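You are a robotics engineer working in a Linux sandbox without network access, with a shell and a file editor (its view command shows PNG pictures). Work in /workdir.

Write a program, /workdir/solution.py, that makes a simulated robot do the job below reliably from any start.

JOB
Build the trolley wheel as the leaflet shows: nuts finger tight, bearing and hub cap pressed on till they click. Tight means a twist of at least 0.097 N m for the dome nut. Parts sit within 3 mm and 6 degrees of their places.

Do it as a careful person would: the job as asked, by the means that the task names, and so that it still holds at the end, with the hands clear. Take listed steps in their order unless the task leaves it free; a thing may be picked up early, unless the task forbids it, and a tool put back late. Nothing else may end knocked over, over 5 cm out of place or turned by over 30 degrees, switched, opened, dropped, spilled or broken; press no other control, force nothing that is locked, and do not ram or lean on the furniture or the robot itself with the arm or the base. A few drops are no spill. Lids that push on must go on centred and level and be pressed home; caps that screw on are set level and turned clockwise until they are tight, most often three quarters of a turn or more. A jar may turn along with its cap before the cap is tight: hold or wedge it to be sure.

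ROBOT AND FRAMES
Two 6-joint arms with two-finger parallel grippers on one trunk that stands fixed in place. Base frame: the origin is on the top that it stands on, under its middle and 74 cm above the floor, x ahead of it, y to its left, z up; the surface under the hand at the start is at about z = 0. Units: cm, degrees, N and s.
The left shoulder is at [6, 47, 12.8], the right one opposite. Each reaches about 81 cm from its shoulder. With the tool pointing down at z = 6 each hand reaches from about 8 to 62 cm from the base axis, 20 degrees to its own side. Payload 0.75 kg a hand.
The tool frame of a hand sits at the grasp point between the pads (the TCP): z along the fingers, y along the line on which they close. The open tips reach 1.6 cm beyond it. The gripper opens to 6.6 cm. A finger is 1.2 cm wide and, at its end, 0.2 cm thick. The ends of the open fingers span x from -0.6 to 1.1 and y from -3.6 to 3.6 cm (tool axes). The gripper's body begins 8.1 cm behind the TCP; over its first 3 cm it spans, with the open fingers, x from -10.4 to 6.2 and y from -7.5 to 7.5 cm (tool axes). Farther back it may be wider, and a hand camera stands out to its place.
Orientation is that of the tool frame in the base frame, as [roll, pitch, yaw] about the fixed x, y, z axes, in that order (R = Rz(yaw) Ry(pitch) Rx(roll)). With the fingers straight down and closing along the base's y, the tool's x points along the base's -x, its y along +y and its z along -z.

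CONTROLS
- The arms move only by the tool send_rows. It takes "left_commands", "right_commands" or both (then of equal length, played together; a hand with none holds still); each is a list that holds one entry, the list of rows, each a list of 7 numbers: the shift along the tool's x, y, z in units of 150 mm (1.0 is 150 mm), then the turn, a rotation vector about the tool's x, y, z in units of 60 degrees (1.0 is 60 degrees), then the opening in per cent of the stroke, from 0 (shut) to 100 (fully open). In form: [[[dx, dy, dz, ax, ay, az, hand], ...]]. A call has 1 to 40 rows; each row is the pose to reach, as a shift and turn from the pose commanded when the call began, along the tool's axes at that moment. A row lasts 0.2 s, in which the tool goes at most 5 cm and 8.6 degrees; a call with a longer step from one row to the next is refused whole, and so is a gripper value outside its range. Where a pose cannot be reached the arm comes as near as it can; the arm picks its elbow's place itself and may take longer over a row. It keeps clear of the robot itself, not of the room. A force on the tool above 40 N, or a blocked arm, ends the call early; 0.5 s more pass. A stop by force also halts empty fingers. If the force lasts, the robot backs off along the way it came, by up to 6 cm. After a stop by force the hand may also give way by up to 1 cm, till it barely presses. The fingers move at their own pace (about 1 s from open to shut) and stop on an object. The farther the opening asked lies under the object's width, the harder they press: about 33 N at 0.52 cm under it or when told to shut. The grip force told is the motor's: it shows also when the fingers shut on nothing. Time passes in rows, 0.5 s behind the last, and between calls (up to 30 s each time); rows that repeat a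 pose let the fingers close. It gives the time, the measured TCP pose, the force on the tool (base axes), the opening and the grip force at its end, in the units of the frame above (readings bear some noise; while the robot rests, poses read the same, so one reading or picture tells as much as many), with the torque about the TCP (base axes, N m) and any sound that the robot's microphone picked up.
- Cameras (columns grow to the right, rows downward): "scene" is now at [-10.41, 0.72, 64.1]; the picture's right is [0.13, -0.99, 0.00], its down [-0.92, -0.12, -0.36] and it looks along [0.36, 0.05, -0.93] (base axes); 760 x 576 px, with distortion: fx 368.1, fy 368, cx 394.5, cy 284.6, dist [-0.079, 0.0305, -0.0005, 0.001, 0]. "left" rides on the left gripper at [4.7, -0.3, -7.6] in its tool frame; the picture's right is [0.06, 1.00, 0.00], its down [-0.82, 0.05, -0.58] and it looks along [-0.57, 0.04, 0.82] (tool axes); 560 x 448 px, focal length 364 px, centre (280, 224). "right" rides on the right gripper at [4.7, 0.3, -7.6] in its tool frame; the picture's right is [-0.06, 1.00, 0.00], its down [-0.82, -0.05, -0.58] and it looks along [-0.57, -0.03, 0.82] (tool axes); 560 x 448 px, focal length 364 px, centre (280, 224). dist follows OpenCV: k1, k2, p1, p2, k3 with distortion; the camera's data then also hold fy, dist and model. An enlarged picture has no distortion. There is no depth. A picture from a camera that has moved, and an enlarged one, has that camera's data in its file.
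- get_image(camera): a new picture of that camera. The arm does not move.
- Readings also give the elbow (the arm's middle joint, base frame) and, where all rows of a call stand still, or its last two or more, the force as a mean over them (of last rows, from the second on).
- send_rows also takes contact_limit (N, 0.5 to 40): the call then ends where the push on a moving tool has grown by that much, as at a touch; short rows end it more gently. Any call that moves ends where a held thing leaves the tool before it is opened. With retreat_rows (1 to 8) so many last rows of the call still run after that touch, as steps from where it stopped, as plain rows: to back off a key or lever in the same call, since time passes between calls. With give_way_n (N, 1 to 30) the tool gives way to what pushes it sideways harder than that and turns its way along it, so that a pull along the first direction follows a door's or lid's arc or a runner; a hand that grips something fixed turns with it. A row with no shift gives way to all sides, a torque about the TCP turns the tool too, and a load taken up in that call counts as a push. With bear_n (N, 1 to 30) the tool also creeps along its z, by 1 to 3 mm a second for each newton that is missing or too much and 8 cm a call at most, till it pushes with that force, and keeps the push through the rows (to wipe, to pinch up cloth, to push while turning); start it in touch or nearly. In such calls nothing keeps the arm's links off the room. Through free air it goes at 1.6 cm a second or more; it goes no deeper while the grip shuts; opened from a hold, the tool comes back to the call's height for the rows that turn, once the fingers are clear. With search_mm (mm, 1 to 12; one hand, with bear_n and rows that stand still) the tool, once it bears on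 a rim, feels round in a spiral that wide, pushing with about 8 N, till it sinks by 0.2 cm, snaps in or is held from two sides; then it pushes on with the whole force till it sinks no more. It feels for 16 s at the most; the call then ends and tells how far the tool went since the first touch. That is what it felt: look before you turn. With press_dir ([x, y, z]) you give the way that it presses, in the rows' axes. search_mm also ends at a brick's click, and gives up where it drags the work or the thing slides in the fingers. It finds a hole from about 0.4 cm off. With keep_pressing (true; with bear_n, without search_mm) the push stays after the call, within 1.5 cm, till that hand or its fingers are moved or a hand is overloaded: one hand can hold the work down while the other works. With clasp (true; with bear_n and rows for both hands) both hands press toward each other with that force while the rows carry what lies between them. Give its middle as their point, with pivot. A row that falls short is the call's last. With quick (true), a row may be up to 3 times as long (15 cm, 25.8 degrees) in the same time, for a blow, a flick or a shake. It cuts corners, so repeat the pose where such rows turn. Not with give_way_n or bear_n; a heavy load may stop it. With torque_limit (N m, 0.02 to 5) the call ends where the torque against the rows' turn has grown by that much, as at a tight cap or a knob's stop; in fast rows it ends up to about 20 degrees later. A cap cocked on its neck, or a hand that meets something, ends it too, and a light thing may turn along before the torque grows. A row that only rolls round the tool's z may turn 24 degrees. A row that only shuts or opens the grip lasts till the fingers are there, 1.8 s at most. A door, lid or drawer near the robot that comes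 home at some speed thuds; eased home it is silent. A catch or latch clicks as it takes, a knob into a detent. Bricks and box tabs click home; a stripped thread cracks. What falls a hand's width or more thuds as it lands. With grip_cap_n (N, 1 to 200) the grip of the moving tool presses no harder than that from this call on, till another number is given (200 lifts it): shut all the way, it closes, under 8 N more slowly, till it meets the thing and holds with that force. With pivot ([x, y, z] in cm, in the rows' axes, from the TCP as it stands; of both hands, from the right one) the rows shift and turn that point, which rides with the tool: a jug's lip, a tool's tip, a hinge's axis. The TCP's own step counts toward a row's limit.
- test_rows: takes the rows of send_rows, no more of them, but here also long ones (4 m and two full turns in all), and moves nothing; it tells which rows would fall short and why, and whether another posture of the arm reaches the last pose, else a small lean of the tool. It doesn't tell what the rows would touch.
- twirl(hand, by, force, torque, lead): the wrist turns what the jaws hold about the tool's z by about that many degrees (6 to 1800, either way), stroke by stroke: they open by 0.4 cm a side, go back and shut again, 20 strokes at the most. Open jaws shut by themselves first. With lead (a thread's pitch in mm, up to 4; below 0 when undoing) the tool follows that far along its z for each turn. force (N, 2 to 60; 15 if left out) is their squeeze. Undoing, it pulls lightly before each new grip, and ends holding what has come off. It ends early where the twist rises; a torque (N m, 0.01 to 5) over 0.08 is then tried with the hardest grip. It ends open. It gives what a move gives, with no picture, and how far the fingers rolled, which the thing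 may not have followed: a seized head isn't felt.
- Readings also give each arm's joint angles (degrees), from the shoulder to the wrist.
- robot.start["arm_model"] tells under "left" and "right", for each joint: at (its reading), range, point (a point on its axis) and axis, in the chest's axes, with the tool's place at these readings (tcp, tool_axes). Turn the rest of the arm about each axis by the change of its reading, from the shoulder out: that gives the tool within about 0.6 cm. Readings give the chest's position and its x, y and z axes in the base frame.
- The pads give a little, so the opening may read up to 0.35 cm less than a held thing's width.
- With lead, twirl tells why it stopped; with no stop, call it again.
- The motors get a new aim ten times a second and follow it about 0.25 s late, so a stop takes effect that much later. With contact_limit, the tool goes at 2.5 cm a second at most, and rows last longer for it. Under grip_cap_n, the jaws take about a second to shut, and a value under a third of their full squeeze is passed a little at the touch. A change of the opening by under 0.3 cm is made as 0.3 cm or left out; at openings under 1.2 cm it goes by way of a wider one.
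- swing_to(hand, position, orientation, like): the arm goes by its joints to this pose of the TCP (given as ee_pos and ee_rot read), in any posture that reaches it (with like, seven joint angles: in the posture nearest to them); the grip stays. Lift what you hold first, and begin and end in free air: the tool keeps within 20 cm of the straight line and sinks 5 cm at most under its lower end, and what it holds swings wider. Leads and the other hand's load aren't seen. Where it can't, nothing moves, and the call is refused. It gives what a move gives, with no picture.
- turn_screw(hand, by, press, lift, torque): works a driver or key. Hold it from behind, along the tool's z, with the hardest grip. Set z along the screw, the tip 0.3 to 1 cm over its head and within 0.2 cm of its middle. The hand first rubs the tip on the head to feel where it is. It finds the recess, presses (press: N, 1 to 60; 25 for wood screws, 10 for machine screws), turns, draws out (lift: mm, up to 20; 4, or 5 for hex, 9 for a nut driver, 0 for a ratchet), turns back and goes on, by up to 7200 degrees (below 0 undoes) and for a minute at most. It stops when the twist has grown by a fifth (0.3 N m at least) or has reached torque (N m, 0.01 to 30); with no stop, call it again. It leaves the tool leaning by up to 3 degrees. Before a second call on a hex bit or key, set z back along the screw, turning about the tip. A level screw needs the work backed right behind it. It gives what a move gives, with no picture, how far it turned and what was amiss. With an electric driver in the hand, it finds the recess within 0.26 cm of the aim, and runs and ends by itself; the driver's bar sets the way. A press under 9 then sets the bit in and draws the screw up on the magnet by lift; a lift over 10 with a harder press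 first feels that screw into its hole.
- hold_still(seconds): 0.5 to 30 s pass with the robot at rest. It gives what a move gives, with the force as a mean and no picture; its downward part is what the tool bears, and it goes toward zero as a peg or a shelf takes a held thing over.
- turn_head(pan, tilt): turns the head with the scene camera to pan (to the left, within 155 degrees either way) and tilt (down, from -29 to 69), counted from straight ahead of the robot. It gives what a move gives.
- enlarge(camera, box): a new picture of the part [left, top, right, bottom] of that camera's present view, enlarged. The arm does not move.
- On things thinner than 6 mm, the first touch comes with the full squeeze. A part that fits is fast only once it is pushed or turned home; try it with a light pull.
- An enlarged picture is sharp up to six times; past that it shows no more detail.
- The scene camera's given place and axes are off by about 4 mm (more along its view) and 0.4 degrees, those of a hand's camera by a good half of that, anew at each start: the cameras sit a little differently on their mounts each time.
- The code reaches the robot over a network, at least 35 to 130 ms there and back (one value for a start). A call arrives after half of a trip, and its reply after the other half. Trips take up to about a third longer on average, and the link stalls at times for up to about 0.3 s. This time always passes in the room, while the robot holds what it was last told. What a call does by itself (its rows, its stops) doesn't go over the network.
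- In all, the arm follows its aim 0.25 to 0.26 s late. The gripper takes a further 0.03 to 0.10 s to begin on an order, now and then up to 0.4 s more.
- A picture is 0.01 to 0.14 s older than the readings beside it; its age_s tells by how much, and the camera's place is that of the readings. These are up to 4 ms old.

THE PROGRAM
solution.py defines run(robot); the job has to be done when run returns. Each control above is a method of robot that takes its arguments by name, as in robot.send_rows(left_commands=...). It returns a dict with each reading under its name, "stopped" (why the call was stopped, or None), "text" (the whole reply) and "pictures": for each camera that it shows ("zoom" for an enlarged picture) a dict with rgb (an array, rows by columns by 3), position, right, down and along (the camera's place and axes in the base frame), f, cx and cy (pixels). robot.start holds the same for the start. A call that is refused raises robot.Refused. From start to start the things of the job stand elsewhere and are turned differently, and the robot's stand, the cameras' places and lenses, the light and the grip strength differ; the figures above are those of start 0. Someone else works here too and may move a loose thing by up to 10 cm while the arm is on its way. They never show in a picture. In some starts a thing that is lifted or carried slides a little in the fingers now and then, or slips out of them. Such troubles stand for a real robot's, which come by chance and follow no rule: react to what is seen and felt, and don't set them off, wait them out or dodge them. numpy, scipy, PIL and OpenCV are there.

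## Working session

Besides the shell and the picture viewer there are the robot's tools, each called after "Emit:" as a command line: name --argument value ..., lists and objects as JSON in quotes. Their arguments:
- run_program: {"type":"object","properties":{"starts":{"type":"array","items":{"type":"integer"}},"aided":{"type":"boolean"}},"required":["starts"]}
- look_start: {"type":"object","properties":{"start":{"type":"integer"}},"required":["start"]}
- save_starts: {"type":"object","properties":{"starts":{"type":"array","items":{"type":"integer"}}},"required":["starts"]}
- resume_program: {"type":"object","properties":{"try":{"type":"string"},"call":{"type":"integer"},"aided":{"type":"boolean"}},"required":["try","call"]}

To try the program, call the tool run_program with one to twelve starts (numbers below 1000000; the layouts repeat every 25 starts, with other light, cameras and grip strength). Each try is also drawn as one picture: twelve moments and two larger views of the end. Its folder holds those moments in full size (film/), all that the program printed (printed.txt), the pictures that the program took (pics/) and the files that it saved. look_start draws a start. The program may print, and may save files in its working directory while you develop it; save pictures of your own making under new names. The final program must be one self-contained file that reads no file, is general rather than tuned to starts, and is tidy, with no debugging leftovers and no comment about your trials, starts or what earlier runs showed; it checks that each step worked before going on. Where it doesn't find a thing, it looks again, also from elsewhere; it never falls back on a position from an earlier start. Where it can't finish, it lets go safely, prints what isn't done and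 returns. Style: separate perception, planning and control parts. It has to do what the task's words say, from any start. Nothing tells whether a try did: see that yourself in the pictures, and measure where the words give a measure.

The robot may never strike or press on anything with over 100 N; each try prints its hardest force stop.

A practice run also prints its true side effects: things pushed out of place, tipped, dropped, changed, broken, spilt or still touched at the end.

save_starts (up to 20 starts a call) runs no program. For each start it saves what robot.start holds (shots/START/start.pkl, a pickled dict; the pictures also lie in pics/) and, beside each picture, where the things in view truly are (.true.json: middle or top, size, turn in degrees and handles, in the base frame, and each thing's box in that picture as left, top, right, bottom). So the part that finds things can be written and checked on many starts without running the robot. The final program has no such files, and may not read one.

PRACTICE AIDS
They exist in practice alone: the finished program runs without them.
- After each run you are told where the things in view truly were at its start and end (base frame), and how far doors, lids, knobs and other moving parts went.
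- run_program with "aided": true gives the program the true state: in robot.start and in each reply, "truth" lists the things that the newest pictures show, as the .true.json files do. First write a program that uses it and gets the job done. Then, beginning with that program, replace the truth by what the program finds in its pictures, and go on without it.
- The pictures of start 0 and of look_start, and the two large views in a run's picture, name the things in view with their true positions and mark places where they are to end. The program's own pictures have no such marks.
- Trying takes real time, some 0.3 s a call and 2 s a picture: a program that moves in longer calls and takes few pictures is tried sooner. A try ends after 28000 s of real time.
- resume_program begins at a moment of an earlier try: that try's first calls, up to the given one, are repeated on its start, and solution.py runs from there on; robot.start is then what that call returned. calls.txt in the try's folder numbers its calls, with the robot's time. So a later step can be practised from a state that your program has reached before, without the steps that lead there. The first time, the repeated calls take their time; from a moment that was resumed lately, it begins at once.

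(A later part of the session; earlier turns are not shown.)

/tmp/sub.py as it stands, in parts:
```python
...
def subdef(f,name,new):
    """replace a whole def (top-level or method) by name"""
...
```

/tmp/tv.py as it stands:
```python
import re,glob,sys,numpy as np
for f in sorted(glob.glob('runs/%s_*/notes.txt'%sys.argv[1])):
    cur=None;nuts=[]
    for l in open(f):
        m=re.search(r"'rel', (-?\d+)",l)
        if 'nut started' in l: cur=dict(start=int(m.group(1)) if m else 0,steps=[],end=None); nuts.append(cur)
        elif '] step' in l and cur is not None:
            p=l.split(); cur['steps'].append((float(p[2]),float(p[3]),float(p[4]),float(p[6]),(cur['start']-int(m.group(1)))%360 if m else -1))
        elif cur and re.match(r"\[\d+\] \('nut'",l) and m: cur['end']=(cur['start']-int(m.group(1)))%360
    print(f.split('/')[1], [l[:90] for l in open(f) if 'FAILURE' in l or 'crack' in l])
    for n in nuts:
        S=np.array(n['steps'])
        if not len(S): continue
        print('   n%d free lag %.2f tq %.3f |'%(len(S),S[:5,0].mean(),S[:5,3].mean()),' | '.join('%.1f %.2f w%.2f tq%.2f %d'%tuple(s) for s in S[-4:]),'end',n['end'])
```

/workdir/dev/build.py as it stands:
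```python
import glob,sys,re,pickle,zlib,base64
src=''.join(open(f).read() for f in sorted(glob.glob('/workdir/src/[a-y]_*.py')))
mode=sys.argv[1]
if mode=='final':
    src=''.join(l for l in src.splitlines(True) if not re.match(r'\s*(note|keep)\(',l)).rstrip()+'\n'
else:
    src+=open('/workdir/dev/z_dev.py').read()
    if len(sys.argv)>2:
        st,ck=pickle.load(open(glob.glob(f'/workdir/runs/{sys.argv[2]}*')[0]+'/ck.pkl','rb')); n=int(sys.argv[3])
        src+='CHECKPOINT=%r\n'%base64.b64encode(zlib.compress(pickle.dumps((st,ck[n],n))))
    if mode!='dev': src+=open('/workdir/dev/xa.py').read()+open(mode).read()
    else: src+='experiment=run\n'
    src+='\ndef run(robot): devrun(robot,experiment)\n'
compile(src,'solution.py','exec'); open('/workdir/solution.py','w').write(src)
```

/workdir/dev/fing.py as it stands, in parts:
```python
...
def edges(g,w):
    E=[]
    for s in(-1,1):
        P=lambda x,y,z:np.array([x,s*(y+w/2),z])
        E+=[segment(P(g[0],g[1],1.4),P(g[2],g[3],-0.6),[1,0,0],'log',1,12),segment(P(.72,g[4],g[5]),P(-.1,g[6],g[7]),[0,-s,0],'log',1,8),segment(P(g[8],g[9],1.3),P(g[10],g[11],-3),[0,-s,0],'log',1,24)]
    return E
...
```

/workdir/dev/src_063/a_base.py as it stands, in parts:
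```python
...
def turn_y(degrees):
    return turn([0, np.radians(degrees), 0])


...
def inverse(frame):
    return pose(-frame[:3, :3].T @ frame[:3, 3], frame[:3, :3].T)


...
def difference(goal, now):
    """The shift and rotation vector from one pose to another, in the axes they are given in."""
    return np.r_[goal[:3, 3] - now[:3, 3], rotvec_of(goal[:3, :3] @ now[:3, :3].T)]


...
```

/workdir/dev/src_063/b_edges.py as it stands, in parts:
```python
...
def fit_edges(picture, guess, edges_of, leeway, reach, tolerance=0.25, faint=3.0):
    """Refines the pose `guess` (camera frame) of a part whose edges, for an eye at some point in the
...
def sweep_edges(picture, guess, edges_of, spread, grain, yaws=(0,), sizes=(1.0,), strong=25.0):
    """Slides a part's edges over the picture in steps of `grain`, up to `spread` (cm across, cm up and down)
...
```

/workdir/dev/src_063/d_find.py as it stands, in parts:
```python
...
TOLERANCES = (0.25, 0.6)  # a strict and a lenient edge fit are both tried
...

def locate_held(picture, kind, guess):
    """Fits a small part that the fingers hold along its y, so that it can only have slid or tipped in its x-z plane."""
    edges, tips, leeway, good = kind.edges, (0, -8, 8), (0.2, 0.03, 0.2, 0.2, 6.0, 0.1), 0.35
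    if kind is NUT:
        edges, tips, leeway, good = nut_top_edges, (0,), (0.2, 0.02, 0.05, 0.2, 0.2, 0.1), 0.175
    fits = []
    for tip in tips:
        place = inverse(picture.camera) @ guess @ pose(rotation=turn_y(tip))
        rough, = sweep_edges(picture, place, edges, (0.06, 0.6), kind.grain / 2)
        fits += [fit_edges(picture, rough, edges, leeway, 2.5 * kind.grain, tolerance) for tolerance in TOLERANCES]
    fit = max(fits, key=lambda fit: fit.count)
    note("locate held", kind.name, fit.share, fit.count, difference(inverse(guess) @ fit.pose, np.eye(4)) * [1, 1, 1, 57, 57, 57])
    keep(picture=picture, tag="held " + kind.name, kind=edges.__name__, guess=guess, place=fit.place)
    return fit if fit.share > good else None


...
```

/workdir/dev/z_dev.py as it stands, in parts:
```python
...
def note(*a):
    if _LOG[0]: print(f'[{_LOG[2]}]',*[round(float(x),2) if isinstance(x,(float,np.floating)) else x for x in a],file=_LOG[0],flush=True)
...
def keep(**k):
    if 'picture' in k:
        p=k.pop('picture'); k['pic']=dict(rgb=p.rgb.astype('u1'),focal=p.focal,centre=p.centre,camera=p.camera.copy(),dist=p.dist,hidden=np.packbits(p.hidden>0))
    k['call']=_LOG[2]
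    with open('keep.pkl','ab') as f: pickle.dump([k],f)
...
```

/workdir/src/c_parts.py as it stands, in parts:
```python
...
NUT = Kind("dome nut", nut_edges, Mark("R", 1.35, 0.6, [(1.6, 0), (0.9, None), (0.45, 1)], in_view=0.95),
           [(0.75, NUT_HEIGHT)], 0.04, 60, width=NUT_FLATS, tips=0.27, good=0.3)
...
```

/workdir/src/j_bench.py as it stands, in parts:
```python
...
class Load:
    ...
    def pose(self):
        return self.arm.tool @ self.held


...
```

View /tmp/m.png

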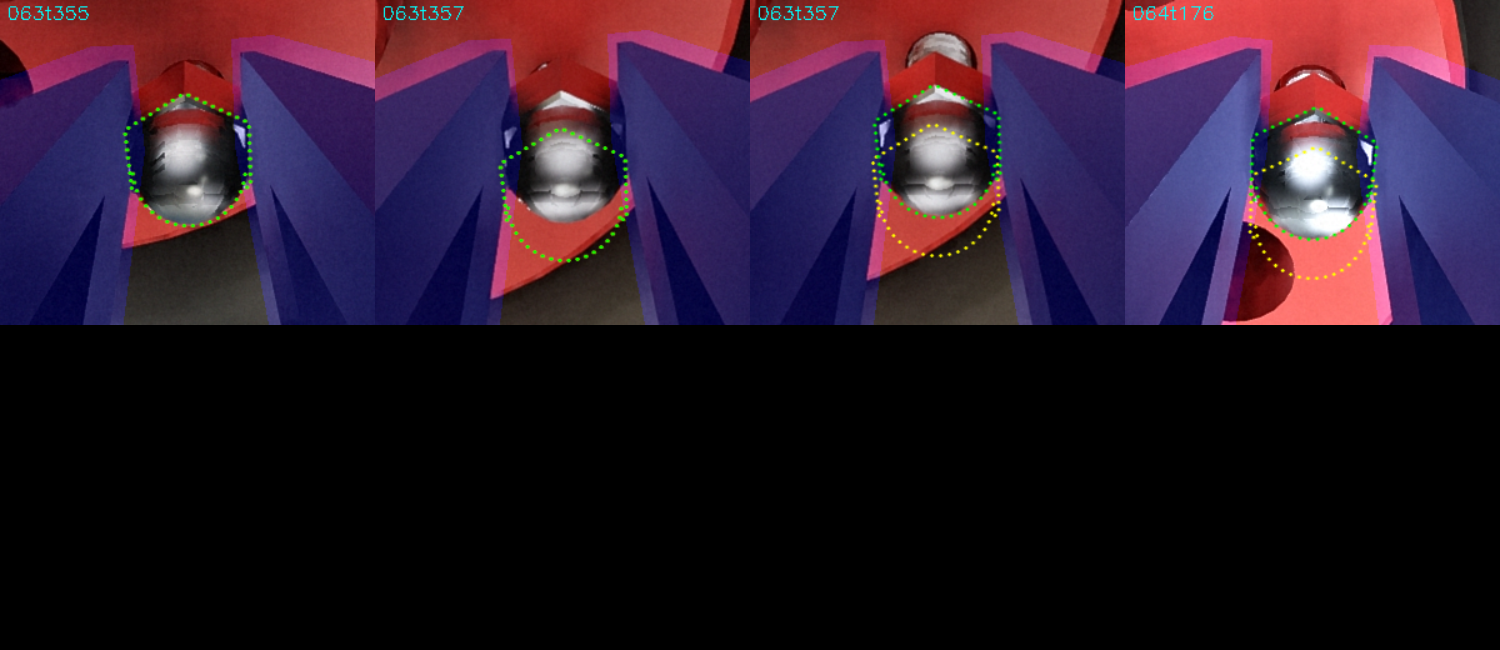

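```bash
cd /workdir && cat > /tmp/e.py <<'E'
import sys; sys.path.insert(0,'dev')
from sub import sub, subdef
subdef('src/d_find.py','locate_held','''def locate_held(picture, kind, guess):
    """Fits a small part that the fingers hold along its y, so that it can only have slid or tipped in its x-z plane."""
    tips, leeway, good = (0, -8, 8), (0.2, 0.03, 0.2, 0.2, 6.0, 0.1), 0.35
    if kind is NUT:
        tips, leeway, good = (0,), (0.2, 0.02, 0.05, 0.2, 0.2, 0.1), 0.25
    fits = []
    for tip, slide in [(0, 0.2)] + [(tip, 0.6) for tip in tips]:
        place = inverse(picture.camera) @ guess @ pose(rotation=turn_y(tip))
        rough, = sweep_edges(picture, place, kind.edges, (0.06, slide), kind.grain / 2)
        fits += [fit_edges(picture, rough, kind.edges, leeway, 2.5 * kind.grain, each) for each in TOLERANCES]
    fit = max(fits, key=lambda fit: fit.count)
    note("locate held", kind.name, fit.share, fit.count, difference(inverse(guess) @ fit.pose, np.eye(4)) * [1, 1, 1, 57, 57, 57])
    keep(picture=picture, tag="held " + kind.name, kind=kind.edges.__name__, guess=guess, place=fit.place)
    return fit if fit.share > good else None
''')
E
python3 /tmp/e.py && grep -n "def locate_held" -A20 src/d_find.py | cut -c1-130 && python3 dev/build.py dev && W=200 dev/n.sh 064_start176 165 192; W=200 dev/n.sh 064_start19 398 412
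```

```text
103:def locate_held(picture, kind, guess):
104-    """Fits a small part that the fingers hold along its y, so that it can only have slid or tipped in its x-z plane."""
105-    tips, leeway, good = (0, -8, 8), (0.2, 0.03, 0.2, 0.2, 6.0, 0.1), 0.35
106-    if kind is NUT:
107-        tips, leeway, good = (0,), (0.2, 0.02, 0.05, 0.2, 0.2, 0.1), 0.25
108-    fits = []
109-    for tip, slide in [(0, 0.2)] + [(tip, 0.6) for tip in tips]:
110-        place = inverse(picture.camera) @ guess @ pose(rotation=turn_y(tip))
111-        rough, = sweep_edges(picture, place, kind.edges, (0.06, slide), kind.grain / 2)
112-        fits += [fit_edges(picture, rough, kind.edges, leeway, 2.5 * kind.grain, each) for each in TOLERANCES]
113-    fit = max(fits, key=lambda fit: fit.count)
114-    note("locate held", kind.name, fit.share, fit.count, difference(inverse(guess) @ fit.pose, np.eye(4)) * [1, 1, 1, 57, 57, 
115-    keep(picture=picture, tag="held " + kind.name, kind=kind.edges.__name__, guess=guess, place=fit.place)
116-    return fit if fit.share > good else None
117-
118-
119-def locate_askew(picture, kind, point, spread):
120-    """The pose of a part that lies within `spread` of a point and may lean any way; None if it is not there."""
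121-    yaws, leeway, fits = np.arange(0, max(kind.symmetry, 1), 10), (0.5, 0.5, 1, 8, 8, 6 if kind.symmetry else 0.01), []
122-    for lean in np.radians([np.zeros(3), *20 * spokes(8), *42 * spokes(14)]):
123-        place = inverse(picture.camera) @ pose(point, turn(lean))
[165] locate wheel 0.96 177 [17.59 1.73 0.01] -39.22 0.13
[173] refine 0.85 94 [ 0.02 0. -0.04 0.03 0.04 -0.04]
[174] locate held dome nut 0.44 11 [ 0.01 0.01 -0.01 0. 0. -0. ]
[174] hover miss [-0.12 -0.04 -0.05] [-0.18 -0.19 0.13] (true, array([0.07, 0.15, 7.5 ]), 0)
[181] refine 0.8 89 [-0.01 0. -0.01 -0. 0.04 -0.02]
[182] locate held dome nut 0.38 10 [ 0. 0.03 -0.01 -0. 0. -0. ]
[182] hover miss [-0.14 -0.14 -0. ] [ 0.15 -0.12 -0.04] (true, array([0.07, 0.25, 7.4 ]), 0)
[187] refine 0.82 92 [-0.01 0.01 0.01 0.03 0.02 -0. ]
[188] locate held dome nut 0.4 10 [ 0.01 0.01 -0.01 -0. 0. -0. ]
[188] hover miss [0.07 0.05 0.01] [ 0.03 -0.28 -0. ] (true, array([-0.13, 0.05, 7.4 ]), 0)
[189] nut down [-0.04 -0.04 -0.04 0. 0. 0. ] -4.49 (nut, [20.6, -0.7, 6.7], 0, rel, -24, wheel, [16.9, 1.5], 136.0)
[191] refine 0.45 40 [-0.76 -0.22 -0.04 -0.08 0.08 -0.16]
[192] locate held dome nut 0.52 13 [-0.26 -0.03 -0.21 -0.02 0. 0. ]
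[398] chose 0.3 [ 12.62 -19.02 1.85] -27.42 0.0
[400] locate dome nut 0.6 49 [ 12.58 -19. 0. ] 108.88 0.05
[410] grabbed dome nut [0.05 0. 1.85] 0.0
[410] FAILURE the fingers missed the dome nut
```

Emit:
run_program --starts '[19,176,318,361,362,363,364,365,366,367,368,369]' --aided true

```text
start 19: the program ran to its end; ended at 1046 s after 750 calls; force stops 0; side effects: none; picture: runs/065_start19/film.png
truly, at the start (base frame, cm): studded rim half middle [15.4, 4.2, 3.0], turned -57.0 degrees; trolley tyre middle [12.4, 24.9, 2.5], turned -95.0 degrees; outer rim half middle [32.5, -21.7, 2.0], turned -33.0 degrees; spacer tube middle [19.5, -28.4, 3.4], turned -115.0 degrees; dome nut middle [12.1, -19.1, 0.9], turned -71.0 degrees; dome nut middle [-0.3, -9.3, 0.9], turned -107.0 degrees; dome nut middle [0.7, -25.7, 0.9], turned -79.0 degrees; dome nut middle [3.4, -22.1, 0.9], turned -59.0 degrees; wheel bearing middle [16.5, -20.4, 0.4], turned -87.0 degrees; hub cap middle [0.0, -16.8, 0.7], turned -58.0 degrees; peg block middle [19.5, -28.4, 1.2], turned -115.0 degrees
truly, at the end (base frame, cm): studded rim half middle [16.9, 3.9, 3.0], turned -60.0 degrees; trolley tyre middle [16.9, 3.8, 2.6], turned -142.0 degrees; outer rim half middle [16.9, 3.8, 4.6], turned -60.0 degrees; spacer tube middle [16.9, 3.9, 3.3], turned -87.0 degrees; dome nut middle [13.5, 1.9, 6.1], turned 115.0 degrees; dome nut middle [18.8, 0.5, 6.1], turned 17.0 degrees; dome nut middle [20.2, 5.8, 6.1], turned 18.0 degrees; dome nut middle [14.9, 7.3, 6.1], turned 78.0 degrees; wheel bearing middle [16.9, 3.8, 6.2], turned -79.0 degrees; hub cap middle [16.9, 3.8, 6.2], turned -84.0 degrees; peg block middle [19.5, -28.5, 1.2], turned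 -115.0 degrees
The wheel is built.

start 176: the program ran to its end; ended at 1111 s after 733 calls; force stops 0; side effects: none; picture: runs/065_start176/film.png
truly, at the start (base frame, cm): studded rim half middle [14.8, 3.1, 3.0], turned 141.0 degrees; trolley tyre middle [8.6, -23.6, 2.5], turned 92.0 degrees; outer rim half middle [3.9, 21.3, 2.0], turned 127.0 degrees; spacer tube middle [17.8, 37.0, 3.4], turned 102.0 degrees; dome nut middle [27.5, 14.3, 0.9], turned 126.0 degrees; dome nut middle [24.8, 20.5, 0.9], turned 67.0 degrees; dome nut middle [20.8, 24.5, 0.9], turned 123.0 degrees; dome nut middle [31.7, 24.9, 0.9], turned 113.0 degrees; wheel bearing middle [16.9, 14.7, 0.4], turned 89.0 degrees; hub cap middle [23.9, 29.2, 0.7], turned 86.0 degrees; peg block middle [17.8, 37.0, 1.2], turned 102.0 degrees
truly, at the end (base frame, cm): studded rim half middle [17.7, 2.0, 3.0], turned 139.0 degrees; trolley tyre middle [17.7, 1.9, 2.6], turned 119.0 degrees; outer rim half middle [17.7, 2.0, 4.6], turned 138.0 degrees; spacer tube middle [17.6, 2.0, 3.3], turned 61.0 degrees; dome nut middle [15.1, -0.9, 6.1], turned -125.0 degrees; dome nut middle [20.2, 4.9, 6.1], turned -175.0 degrees; dome nut middle [14.7, 4.6, 6.1], turned 145.0 degrees; dome nut middle [20.6, -0.6, 6.1], turned -85.0 degrees; wheel bearing middle [17.7, 2.0, 6.2], turned 75.0 degrees; hub cap middle [17.7, 2.0, 6.2], turned 44.0 degrees; peg block middle [17.8, 37.0, 1.2], turned 102.0 degrees
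The wheel is built.

start 318: the program ran to its end; ended at 1052 s after 712 calls; force stops 0; side effects: none; picture: runs/065_start318/film.png
truly, at the start (base frame, cm): studded rim half middle [21.0, 1.2, 3.0], turned -69.0 degrees; trolley tyre middle [26.3, 25.8, 2.5], turned -92.0 degrees; outer rim half middle [25.3, -19.1, 2.0], turned -65.0 degrees; spacer tube middle [19.2, -34.9, 3.4], turned -114.0 degrees; dome nut middle [7.4, -11.5, 0.9], turned -108.0 degrees; dome nut middle [3.1, -21.1, 0.9], turned -98.0 degrees; dome nut middle [8.9, -23.6, 0.9], turned -122.0 degrees; dome nut middle [-1.3, -27.0, 0.9], turned -56.0 degrees; wheel bearing middle [8.8, -19.6, 0.4], turned -77.0 degrees; hub cap middle [10.1, -30.9, 0.7], turned -110.0 degrees; peg block middle [19.2, -34.9, 1.2], turned -114.0 degrees
truly, at the end (base frame, cm): studded rim half middle [21.3, 0.3, 3.0], turned -72.0 degrees; trolley tyre middle [21.3, 0.2, 2.6], turned -131.0 degrees; outer rim half middle [21.3, 0.2, 4.6], turned -72.0 degrees; spacer tube middle [21.4, 0.2, 3.3], turned -94.0 degrees; dome nut middle [22.5, -3.4, 6.1], turned 21.0 degrees; dome nut middle [20.1, 4.0, 6.1], turned 39.0 degrees; dome nut middle [17.6, -0.9, 6.1], turned 129.0 degrees; dome nut middle [25.0, 1.5, 6.1], turned 20.0 degrees; wheel bearing middle [21.3, 0.2, 6.2], turned -98.0 degrees; hub cap middle [21.3, 0.2, 6.2], turned -121.0 degrees; peg block middle [19.2, -34.9, 1.2], turned -114.0 degrees
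The wheel is built.

start 361: the program ran to its end; ended at 1131 s after 751 calls; force stops 0; side effects: none; picture: runs/065_start361/film.png
truly, at the start (base frame, cm): studded rim half middle [15.5, 1.5, 3.0], turned 117.0 degrees; trolley tyre middle [5.0, -22.8, 2.5], turned 74.0 degrees; outer rim half middle [5.4, 21.5, 2.0], turned 130.0 degrees; spacer tube middle [-5.0, 34.6, 3.4], turned 89.0 degrees; dome nut middle [23.9, 16.3, 0.9], turned 96.0 degrees; dome nut middle [27.1, 21.1, 0.9], turned 86.0 degrees; dome nut middle [32.4, 26.2, 0.9], turned 85.0 degrees; dome nut middle [28.4, 30.7, 0.9], turned 92.0 degrees; wheel bearing middle [19.0, 18.4, 0.4], turned 81.0 degrees; hub cap middle [20.2, 30.1, 0.7], turned 73.0 degrees
truly, at the end (base frame, cm): studded rim half middle [16.8, 2.6, 3.0], turned 115.0 degrees; trolley tyre middle [16.9, 2.5, 2.6], turned 70.0 degrees; outer rim half middle [16.9, 2.6, 4.6], turned 115.0 degrees; spacer tube middle [16.8, 2.6, 3.3], turned 11.0 degrees; dome nut middle [18.4, -1.0, 6.1], turned -108.0 degrees; dome nut middle [15.2, 6.1, 6.1], turned 88.0 degrees; dome nut middle [13.3, 0.9, 6.1], turned 166.0 degrees; dome nut middle [20.4, 4.2, 6.1], turned -32.0 degrees; wheel bearing middle [16.9, 2.6, 6.2], turned 36.0 degrees; hub cap middle [16.9, 2.6, 6.2], turned 13.0 degrees; peg block middle [-5.0, 34.6, 1.2], turned 89.0 degrees
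The wheel is built.

start 362: the program ran to its end; ended at 1159 s after 836 calls; force stops 0; side effects: none; picture: runs/065_start362/film.png
truly, at the start (base frame, cm): studded rim half middle [20.5, -4.1, 3.0], turned -41.0 degrees; trolley tyre middle [23.6, 22.3, 2.5], turned -104.0 degrees; outer rim half middle [23.8, -22.7, 2.0], turned -51.0 degrees; spacer tube middle [20.5, -37.2, 3.4], turned -62.0 degrees; dome nut middle [12.8, -24.5, 0.9], turned -69.0 degrees; dome nut middle [6.4, -16.6, 0.9], turned -55.0 degrees; dome nut middle [7.5, -26.2, 0.9], turned -60.0 degrees; dome nut middle [13.9, -36.6, 0.9], turned -117.0 degrees; wheel bearing middle [2.7, -9.7, 0.4], turned -111.0 degrees; hub cap middle [5.3, -21.4, 0.7], turned -83.0 degrees; peg block middle [20.5, -37.2, 1.2], turned -62.0 degrees
truly, at the end (base frame, cm): studded rim half middle [20.1, -4.6, 3.0], turned -42.0 degrees; trolley tyre middle [20.1, -4.6, 2.6], turned -173.0 degrees; outer rim half middle [20.1, -4.6, 4.6], turned -42.0 degrees; spacer tube middle [20.2, -4.6, 3.3], turned -4.0 degrees; dome nut middle [17.2, -2.0, 6.1], turned 101.0 degrees; dome nut middle [17.5, -7.5, 6.1], turned 152.0 degrees; dome nut middle [22.7, -1.7, 6.1], turned 66.0 degrees; dome nut middle [23.0, -7.2, 6.1], turned -71.0 degrees; wheel bearing middle [20.1, -4.6, 6.2], turned -93.0 degrees; hub cap middle [20.1, -4.6, 6.2], turned -78.0 degrees; peg block middle [20.5, -37.2, 1.2], turned -62.0 degrees
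The wheel is built.

start 363: the program ran to its end; ended at 1521 s after 1366 calls; force stops 0; side effects: none; picture: runs/065_start363/film.png
truly, at the start (base frame, cm): studded rim half middle [21.4, -3.0, 3.0], turned -77.0 degrees; trolley tyre middle [16.9, 27.3, 2.5], turned -120.0 degrees; outer rim half middle [28.4, -20.0, 2.0], turned -49.0 degrees; spacer tube middle [36.7, -34.4, 3.4], turned -101.0 degrees; dome nut middle [8.8, -9.9, 0.9], turned -90.0 degrees; dome nut middle [-0.7, -19.7, 0.9], turned -127.0 degrees; dome nut middle [16.8, -31.8, 0.9], turned -63.0 degrees; dome nut middle [11.0, -35.8, 0.9], turned -116.0 degrees; wheel bearing middle [15.3, -20.2, 0.4], turned -125.0 degrees; hub cap middle [9.0, -20.4, 0.7], turned -121.0 degrees; peg block middle [36.7, -34.4, 1.2], turned -101.0 degrees
truly, at the end (base frame, cm): studded rim half middle [21.2, -3.6, 3.0], turned -79.0 degrees; trolley tyre middle [21.2, -3.5, 2.6], turned -112.0 degrees; outer rim half middle [21.2, -3.6, 4.6], turned -80.0 degrees; spacer tube middle [21.3, -3.6, 3.3], turned -12.0 degrees; dome nut middle [20.5, 0.2, 6.1], turned 58.0 degrees; dome nut middle [17.4, -4.3, 6.1], turned 59.0 degrees; dome nut middle [25.1, -2.9, 6.1], turned 28.0 degrees; dome nut middle [21.9, -7.4, 6.1], turned -63.0 degrees; wheel bearing middle [21.2, -3.6, 6.2], turned -141.0 degrees; hub cap middle [21.2, -3.6, 6.2], turned -143.0 degrees; peg block middle [36.7, -34.4, 1.2], turned -101.0 degrees
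The wheel is built.

start 364: the program ran to its end; ended at 1397 s after 1093 calls; force stops 0; side effects: none; picture: runs/065_start364/film.png
truly, at the start (base frame, cm): studded rim half middle [13.1, 0.0, 3.0], turned -8.0 degrees; trolley tyre middle [14.4, 23.5, 2.5], turned -98.0 degrees; outer rim half middle [22.2, -15.6, 2.0], turned -80.0 degrees; spacer tube middle [26.4, -34.1, 3.4], turned -78.0 degrees; dome nut middle [1.3, -6.9, 0.9], turned -99.0 degrees; dome nut middle [-2.2, -19.0, 0.9], turned -102.0 degrees; dome nut middle [6.5, -30.8, 0.9], turned -78.0 degrees; dome nut middle [8.5, -35.8, 0.9], turned -87.0 degrees; wheel bearing middle [8.5, -20.2, 0.4], turned -56.0 degrees; hub cap middle [11.2, -28.7, 0.7], turned -83.0 degrees; peg block middle [26.4, -34.1, 1.2], turned -78.0 degrees; leaflet middle [46.0, -6.4, 13.3], turned -88.0 degrees
truly, at the end (base frame, cm): studded rim half middle [16.0, -0.1, 3.0], turned -6.0 degrees; trolley tyre middle [16.0, -0.1, 2.6], turned -98.0 degrees; outer rim half middle [16.0, -0.2, 4.6], turned -95.0 degrees; spacer tube middle [16.0, -0.1, 3.3], turned -73.0 degrees; dome nut middle [16.4, 3.8, 6.1], turned 40.0 degrees; dome nut middle [12.1, 0.3, 6.1], turned 134.0 degrees; dome nut middle [19.9, -0.5, 6.1], turned -50.0 degrees; dome nut middle [15.6, -4.0, 6.1], turned -50.0 degrees; wheel bearing middle [16.0, -0.2, 6.2], turned -103.0 degrees; hub cap middle [16.0, -0.2, 6.2], turned -120.0 degrees; peg block middle [26.4, -34.1, 1.2], turned -78.0 degrees
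The wheel is built.

start 365: the program ran to its end; ended at 1160 s after 793 calls; force stops 0; side effects: none; picture: runs/065_start365/film.png
truly, at the start (base frame, cm): studded rim half middle [18.4, -0.5, 3.0], turned -67.0 degrees; trolley tyre middle [25.0, 29.4, 2.5], turned -88.0 degrees; outer rim half middle [22.5, -22.2, 2.0], turned -18.0 degrees; spacer tube middle [32.5, -35.5, 3.4], turned -64.0 degrees; dome nut middle [12.7, -16.0, 0.9], turned -108.0 degrees; dome nut middle [4.7, -17.9, 0.9], turned -87.0 degrees; dome nut middle [3.4, -14.3, 0.9], turned -101.0 degrees; dome nut middle [9.2, -24.4, 0.9], turned -129.0 degrees; wheel bearing middle [5.4, -7.2, 0.4], turned -56.0 degrees; hub cap middle [9.4, -32.3, 0.7], turned -75.0 degrees; peg block middle [32.5, -35.5, 1.2], turned -64.0 degrees
truly, at the end (base frame, cm): studded rim half middle [18.3, -0.7, 3.0], turned -69.0 degrees; trolley tyre middle [18.3, -0.7, 2.6], turned 165.0 degrees; outer rim half middle [18.3, -0.7, 4.6], turned 21.0 degrees; spacer tube middle [18.3, -0.7, 3.3], turned 37.0 degrees; dome nut middle [14.6, -2.1, 6.1], turned 130.0 degrees; dome nut middle [19.7, -4.3, 6.1], turned -52.0 degrees; dome nut middle [16.8, 2.9, 6.1], turned -22.0 degrees; dome nut middle [21.9, 0.7, 6.1], turned -84.0 degrees; wheel bearing middle [18.3, -0.7, 6.2], turned -74.0 degrees; hub cap middle [18.3, -0.7, 6.2], turned -110.0 degrees; peg block middle [32.5, -35.5, 1.2], turned -64.0 degrees; leaflet middle [44.9, -8.0, 13.3], turned -90.0 degrees
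The wheel is built.

start 366: the program ran to its end; ended at 1053 s after 744 calls; force stops 0; side effects: none; picture: runs/065_start366/film.png
truly, at the start (base frame, cm): studded rim half middle [17.6, 0.1, 3.0], turned -55.0 degrees; trolley tyre middle [10.1, 23.1, 2.5], turned -107.0 degrees; outer rim half middle [23.2, -21.3, 2.0], turned -46.0 degrees; spacer tube middle [21.2, -37.5, 3.4], turned -98.0 degrees; dome nut middle [-0.3, -11.8, 0.9], turned -87.0 degrees; dome nut middle [4.0, -17.8, 0.9], turned -108.0 degrees; dome nut middle [4.3, -27.3, 0.9], turned -79.0 degrees; dome nut middle [-0.5, -19.1, 0.9], turned -76.0 degrees; wheel bearing middle [8.5, -16.8, 0.4], turned -106.0 degrees; hub cap middle [10.2, -25.7, 0.7], turned -63.0 degrees; peg block middle [21.2, -37.5, 1.2], turned -98.0 degrees; leaflet middle [48.1, 9.9, 13.3], turned -82.0 degrees
truly, at the end (base frame, cm): studded rim half middle [17.5, 0.4, 3.0], turned -58.0 degrees; trolley tyre middle [17.5, 0.5, 2.6], turned -153.0 degrees; outer rim half middle [17.5, 0.5, 4.6], turned -58.0 degrees; spacer tube middle [17.5, 0.4, 3.3], turned 40.0 degrees; dome nut middle [19.5, -2.9, 6.1], turned 6.0 degrees; dome nut middle [15.4, 3.7, 6.1], turned 51.0 degrees; dome nut middle [20.8, 2.5, 6.1], turned 18.0 degrees; dome nut middle [14.2, -1.6, 6.1], turned 130.0 degrees; wheel bearing middle [17.5, 0.5, 6.2], turned -117.0 degrees; hub cap middle [17.5, 0.5, 6.2], turned -67.0 degrees; peg block middle [21.1, -37.5, 1.2], turned -98.0 degrees; leaflet middle [48.1, 9.9, 13.3], turned -82.0 degrees
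The wheel is built.

start 367: the program ran to its end; ended at 1070 s after 719 calls; force stops 0; side effects: none; picture: runs/065_start367/film.png
truly, at the start (base frame, cm): studded rim half middle [22.4, -1.2, 3.0], turned -68.0 degrees; trolley tyre middle [20.9, 27.1, 2.5], turned -56.0 degrees; outer rim half middle [32.3, -21.6, 2.0], turned -77.0 degrees; spacer tube middle [26.2, -33.5, 3.4], turned -68.0 degrees; dome nut middle [4.7, -5.5, 0.9], turned -75.0 degrees; dome nut middle [16.4, -27.1, 0.9], turned -110.0 degrees; dome nut middle [-0.6, -21.3, 0.9], turned -99.0 degrees; dome nut middle [9.0, -18.0, 0.9], turned -120.0 degrees; wheel bearing middle [12.5, -12.2, 0.4], turned -66.0 degrees; hub cap middle [18.7, -19.5, 0.7], turned -128.0 degrees; peg block middle [26.2, -33.5, 1.2], turned -68.0 degrees; leaflet middle [50.7, 10.5, 13.3], turned -91.0 degrees
truly, at the end (base frame, cm): studded rim half middle [22.0, -2.4, 3.0], turned -70.0 degrees; trolley tyre middle [22.0, -2.3, 2.6], turned -44.0 degrees; outer rim half middle [22.0, -2.4, 4.6], turned -70.0 degrees; spacer tube middle [21.9, -2.4, 3.3], turned -33.0 degrees; dome nut middle [23.3, -6.0, 6.1], turned -68.0 degrees; dome nut middle [25.6, -1.0, 6.1], turned -22.0 degrees; dome nut middle [18.3, -3.7, 6.1], turned 41.0 degrees; dome nut middle [20.6, 1.3, 6.1], turned 40.0 degrees; wheel bearing middle [22.0, -2.4, 6.2], turned -61.0 degrees; hub cap middle [22.0, -2.4, 6.2], turned -129.0 degrees; peg block middle [26.2, -33.5, 1.2], turned -68.0 degrees; leaflet middle [50.7, 10.5, 13.3], turned -91.0 degrees
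The wheel is built.

start 368: the program ran to its end; ended at 1190 s after 860 calls; force stops 0; side effects: none; picture: runs/065_start368/film.png
truly, at the start (base frame, cm): studded rim half middle [21.0, 1.2, 3.0], turned -69.0 degrees; trolley tyre middle [26.3, 25.8, 2.5], turned -92.0 degrees; outer rim half middle [25.3, -19.1, 2.0], turned -65.0 degrees; spacer tube middle [19.2, -34.9, 3.4], turned -114.0 degrees; dome nut middle [7.4, -11.5, 0.9], turned -108.0 degrees; dome nut middle [3.1, -21.1, 0.9], turned -98.0 degrees; dome nut middle [8.9, -23.6, 0.9], turned -122.0 degrees; dome nut middle [-1.3, -27.0, 0.9], turned -56.0 degrees; wheel bearing middle [8.8, -19.6, 0.4], turned -77.0 degrees; hub cap middle [10.1, -30.9, 0.7], turned -110.0 degrees; peg block middle [19.2, -34.9, 1.2], turned -114.0 degrees
truly, at the end (base frame, cm): studded rim half middle [21.1, 0.8, 3.0], turned -73.0 degrees; trolley tyre middle [21.1, 0.9, 2.6], turned -132.0 degrees; outer rim half middle [21.1, 0.8, 4.6], turned -73.0 degrees; spacer tube middle [21.2, 0.9, 3.3], turned -95.0 degrees; dome nut middle [22.3, -2.9, 6.1], turned 18.0 degrees; dome nut middle [19.9, 4.6, 6.1], turned 36.0 degrees; dome nut middle [17.4, -0.3, 6.1], turned 34.0 degrees; dome nut middle [24.8, 2.0, 6.1], turned 19.0 degrees; wheel bearing middle [21.1, 0.8, 6.2], turned -148.0 degrees; hub cap middle [21.1, 0.8, 6.2], turned -122.0 degrees; peg block middle [19.3, -34.8, 1.2], turned -114.0 degrees
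The wheel is built.

start 369: the program ran to its end; ended at 994 s after 692 calls; force stops 0; side effects: none; picture: runs/065_start369/film.png
truly, at the start (base frame, cm): studded rim half middle [15.4, 4.2, 3.0], turned -57.0 degrees; trolley tyre middle [12.4, 24.9, 2.5], turned -95.0 degrees; outer rim half middle [32.5, -21.7, 2.0], turned -33.0 degrees; spacer tube middle [19.5, -28.4, 3.4], turned -115.0 degrees; dome nut middle [12.1, -19.1, 0.9], turned -71.0 degrees; dome nut middle [-0.3, -9.3, 0.9], turned -107.0 degrees; dome nut middle [0.7, -25.7, 0.9], turned -79.0 degrees; dome nut middle [3.4, -22.1, 0.9], turned -59.0 degrees; wheel bearing middle [16.5, -20.4, 0.4], turned -87.0 degrees; hub cap middle [0.0, -16.8, 0.7], turned -58.0 degrees; peg block middle [19.5, -28.4, 1.2], turned -115.0 degrees; leaflet middle [53.2, -4.4, 13.3], turned -89.0 degrees
truly, at the end (base frame, cm): studded rim half middle [16.4, 1.9, 3.0], turned -59.0 degrees; trolley tyre middle [16.4, 2.0, 2.6], turned -140.0 degrees; outer rim half middle [16.5, 2.0, 4.6], turned -59.0 degrees; spacer tube middle [16.5, 1.9, 3.3], turned -92.0 degrees; dome nut middle [13.1, -0.1, 6.1], turned 113.0 degrees; dome nut middle [18.4, -1.4, 6.1], turned 16.0 degrees; dome nut middle [19.8, 3.9, 6.1], turned -18.0 degrees; dome nut middle [14.4, 5.2, 6.1], turned 46.0 degrees; wheel bearing middle [16.5, 2.0, 6.2], turned -78.0 degrees; hub cap middle [16.5, 2.0, 6.2], turned -83.0 degrees; peg block middle [19.7, -28.3, 1.2], turned -116.0 degrees
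The wheel is built.
```

```bash
cd /workdir; sed -i 's/S\[-4:\]/S[-2:]/' /tmp/tv.py; python3 /tmp/tv.py 065 | sed 's/free lag [-0-9.]* //' | cut -c1-330; for f in runs/065_*; do echo -n "$(grep -c snap $f/notes.txt) "; done; cp -r src dev/src_065
```

```text
065_start176 []
   n9 tq 0.072 | 0.1 0.07 w1.24 tq0.19 188 | 0.1 0.02 w1.24 tq0.26 194 end 195
   n9 tq 0.048 | 0.1 0.30 w1.20 tq0.19 187 | 0.1 0.26 w1.24 tq0.28 190 end 190
   n9 tq 0.092 | 0.1 0.28 w1.20 tq0.19 188 | 0.1 0.24 w1.24 tq0.32 194 end 194
   n8 tq 0.064 | 0.1 0.05 w1.20 tq0.09 180 | 0.1 0.05 w1.24 tq0.21 188 end 188
065_start19 []
   n9 tq 0.036 | 0.1 0.33 w1.24 tq0.17 191 | 0.1 0.29 w1.30 tq0.20 193 end 193
   n8 tq 0.044 | 0.1 0.08 w1.21 tq0.08 175 | 0.1 0.09 w1.24 tq0.19 184 end 184
   n10 tq 0.066 | 0.1 0.21 w1.24 tq0.15 190 | 0.1 0.10 w1.27 tq0.22 192 end 193
   n9 tq 0.072 | 0.1 0.18 w1.24 tq0.18 189 | 0.1 0.13 w1.30 tq0.27 193 end 193
065_start318 ['[89] FAILURE the outer half is no longer where it was\n']
   n14 tq 0.040 | 0.1 0.06 w1.22 tq0.18 186 | 0.1 0.06 w1.24 tq0.22 193 end 193
   n9 tq 0.036 | 0.1 0.12 w1.22 tq0.20 188 | 0.1 0.07 w1.24 tq0.26 190 end 190
   n8 tq 0.046 | 0.1 0.07 w1.22 tq0.07 181 | 0.1 0.04 w1.24 tq0.22 189 end 190
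   n9 tq 0.072 | 0.1 0.21 w1.22 tq0.22 188 | 0.1 0.19 w1.24 tq0.28 192 end 192
065_start361 []
   n9 tq 0.028 | 0.1 0.26 w1.22 tq0.17 188 | 0.1 0.24 w1.26 tq0.28 193 end 193
   n8 tq 0.026 | 0.1 0.13 w1.22 tq0.07 180 | 0.1 0.14 w1.24 tq0.19 189 end 189
   n9 tq 0.006 | 0.0 0.21 w1.22 tq0.16 187 | 0.0 0.20 w1.24 tq0.22 191 end 191
   n9 tq 0.040 | 0.1 0.04 w1.24 tq0.13 190 | 0.1 0.01 w1.26 tq0.24 194 end 194
065_start362 []
   n10 tq 0.028 | 0.1 0.15 w1.23 tq0.20 192 | 0.1 0.12 w1.25 tq0.23 194 end 194
   n12 tq 0.012 | 0.0 0.31 w1.20 tq0.12 179 | 0.0 0.29 w1.23 tq0.18 187 end 187
   n10 tq 0.020 | 0.0 0.20 w1.23 tq0.16 192 | 0.0 0.15 w1.27 tq0.20 193 end 193
   n12 tq 0.030 | 0.0 0.19 w1.23 tq0.22 224 | 0.1 0.15 w1.25 tq0.25 227 end 227
065_start363 ['[640] FAILURE no dome nut was found\n', '[852] FAILURE no dome nut was found\n']
   n9 tq 0.070 | 0.1 0.19 w1.23 tq0.20 189 | 0.1 0.15 w1.23 tq0.27 193 end 193
   n10 tq 0.080 | 0.1 0.15 w1.23 tq0.30 191 | 0.1 0.11 w1.29 tq0.29 192 end 192
   n10 tq 0.052 | 0.1 0.11 w1.20 tq0.28 192 | 0.1 0.08 w1.23 tq0.24 194 end 193
   n10 tq 0.060 | 0.1 0.18 w1.23 tq0.24 193 | 0.1 0.15 w1.26 tq0.32 195 end 195
065_start364 []
   n10 tq 0.094 | 0.1 0.24 w1.23 tq0.40 193 | 0.1 0.19 w1.23 tq0.35 195 end 196
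   n9 tq 0.038 | 0.1 0.27 w1.20 tq0.26 188 | 0.1 0.24 w1.23 tq0.34 192 end 191
   n10 tq 0.036 | 0.1 0.26 w1.23 tq0.29 195 | 0.1 0.21 w1.26 tq0.33 196 end 196
   n10 tq 0.044 | 0.1 0.24 w1.23 tq0.32 195 | 0.1 0.21 w1.26 tq0.28 196 end 196
065_start365 []
   n9 tq 0.030 | 0.1 0.15 w1.21 tq0.23 191 | 0.1 0.14 w1.24 tq0.29 195 end 195
   n9 tq 0.016 | 0.1 0.24 w1.21 tq0.21 188 | 0.1 0.21 w1.24 tq0.21 191 end 192
   n9 tq 0.026 | 0.0 0.48 w1.21 tq0.19 190 | 0.0 0.43 w1.24 tq0.23 194 end 194
   n9 tq 0.036 | 0.1 0.44 w1.24 tq0.13 189 | 0.1 0.34 w1.24 tq0.26 193 end 193
065_start366 ['[560] FAILURE the right arm was stopped: stopped in row 4 (right hand): the held thing lef']
   n9 tq 0.028 | 0.1 0.20 w1.22 tq0.16 190 | 0.1 0.16 w1.27 tq0.20 195 end 195
   n8 tq 0.028 | 0.1 0.12 w1.20 tq0.11 180 | 0.1 0.10 w1.22 tq0.22 188 end 188
   n9 tq 0.048 | 0.1 0.21 w1.20 tq0.18 187 | 0.1 0.19 w1.22 tq0.23 192 end 192
   n11 tq 0.032 | 0.1 0.26 w1.22 tq0.15 186 | 0.1 0.26 w1.22 tq0.20 190 end 190
065_start367 []
   n9 tq 0.034 | 0.1 0.19 w1.22 tq0.20 188 | 0.1 0.15 w1.26 tq0.25 191 end 191
   n9 tq 0.050 | 0.1 0.23 w1.22 tq0.20 188 | 0.1 0.15 w1.30 tq0.22 189 end 189
   n9 tq 0.044 | 0.1 0.21 w1.22 tq0.19 190 | 0.1 0.16 w1.26 tq0.21 192 end 192
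   n10 tq 0.040 | 0.1 0.19 w1.22 tq0.31 192 | 0.1 0.17 w1.26 tq0.28 193 end 193
065_start368 ['[87] FAILURE the outer half is no longer where it was\n', '[737] FAILURE the bearing lay cocked on the hub\n']
   n9 tq 0.066 | 0.1 0.27 w1.21 tq0.21 190 | 0.1 0.25 w1.25 tq0.27 193 end 194
   n9 tq 0.066 | 0.1 0.26 w1.21 tq0.22 190 | 0.1 0.22 w1.25 tq0.34 193 end 193
   n9 tq 0.060 | 0.1 0.39 w1.21 tq0.17 189 | 0.1 0.34 w1.25 tq0.24 192 end 192
   n9 tq 0.048 | 0.1 0.20 w1.21 tq0.21 191 | 0.1 0.19 w1.25 tq0.24 195 end 194
065_start369 []
   n10 tq 0.056 | 0.1 0.04 w1.23 tq0.38 198 | 0.1 -0.04 w1.26 tq0.30 200 end 200
   n9 tq 0.060 | 0.1 0.30 w1.20 tq0.22 185 | 0.1 0.22 w1.23 tq0.30 187 end 188
   n9 tq 0.042 | 0.1 0.10 w1.20 tq0.17 187 | 0.1 0.05 w1.23 tq0.25 193 end 194
   n9 tq 0.078 | 0.1 0.31 w1.23 tq0.19 190 | 0.1 0.25 w1.26 tq0.25 195 end 195
2 2 2 2 2 2 2 2 2 2 2 2 
```

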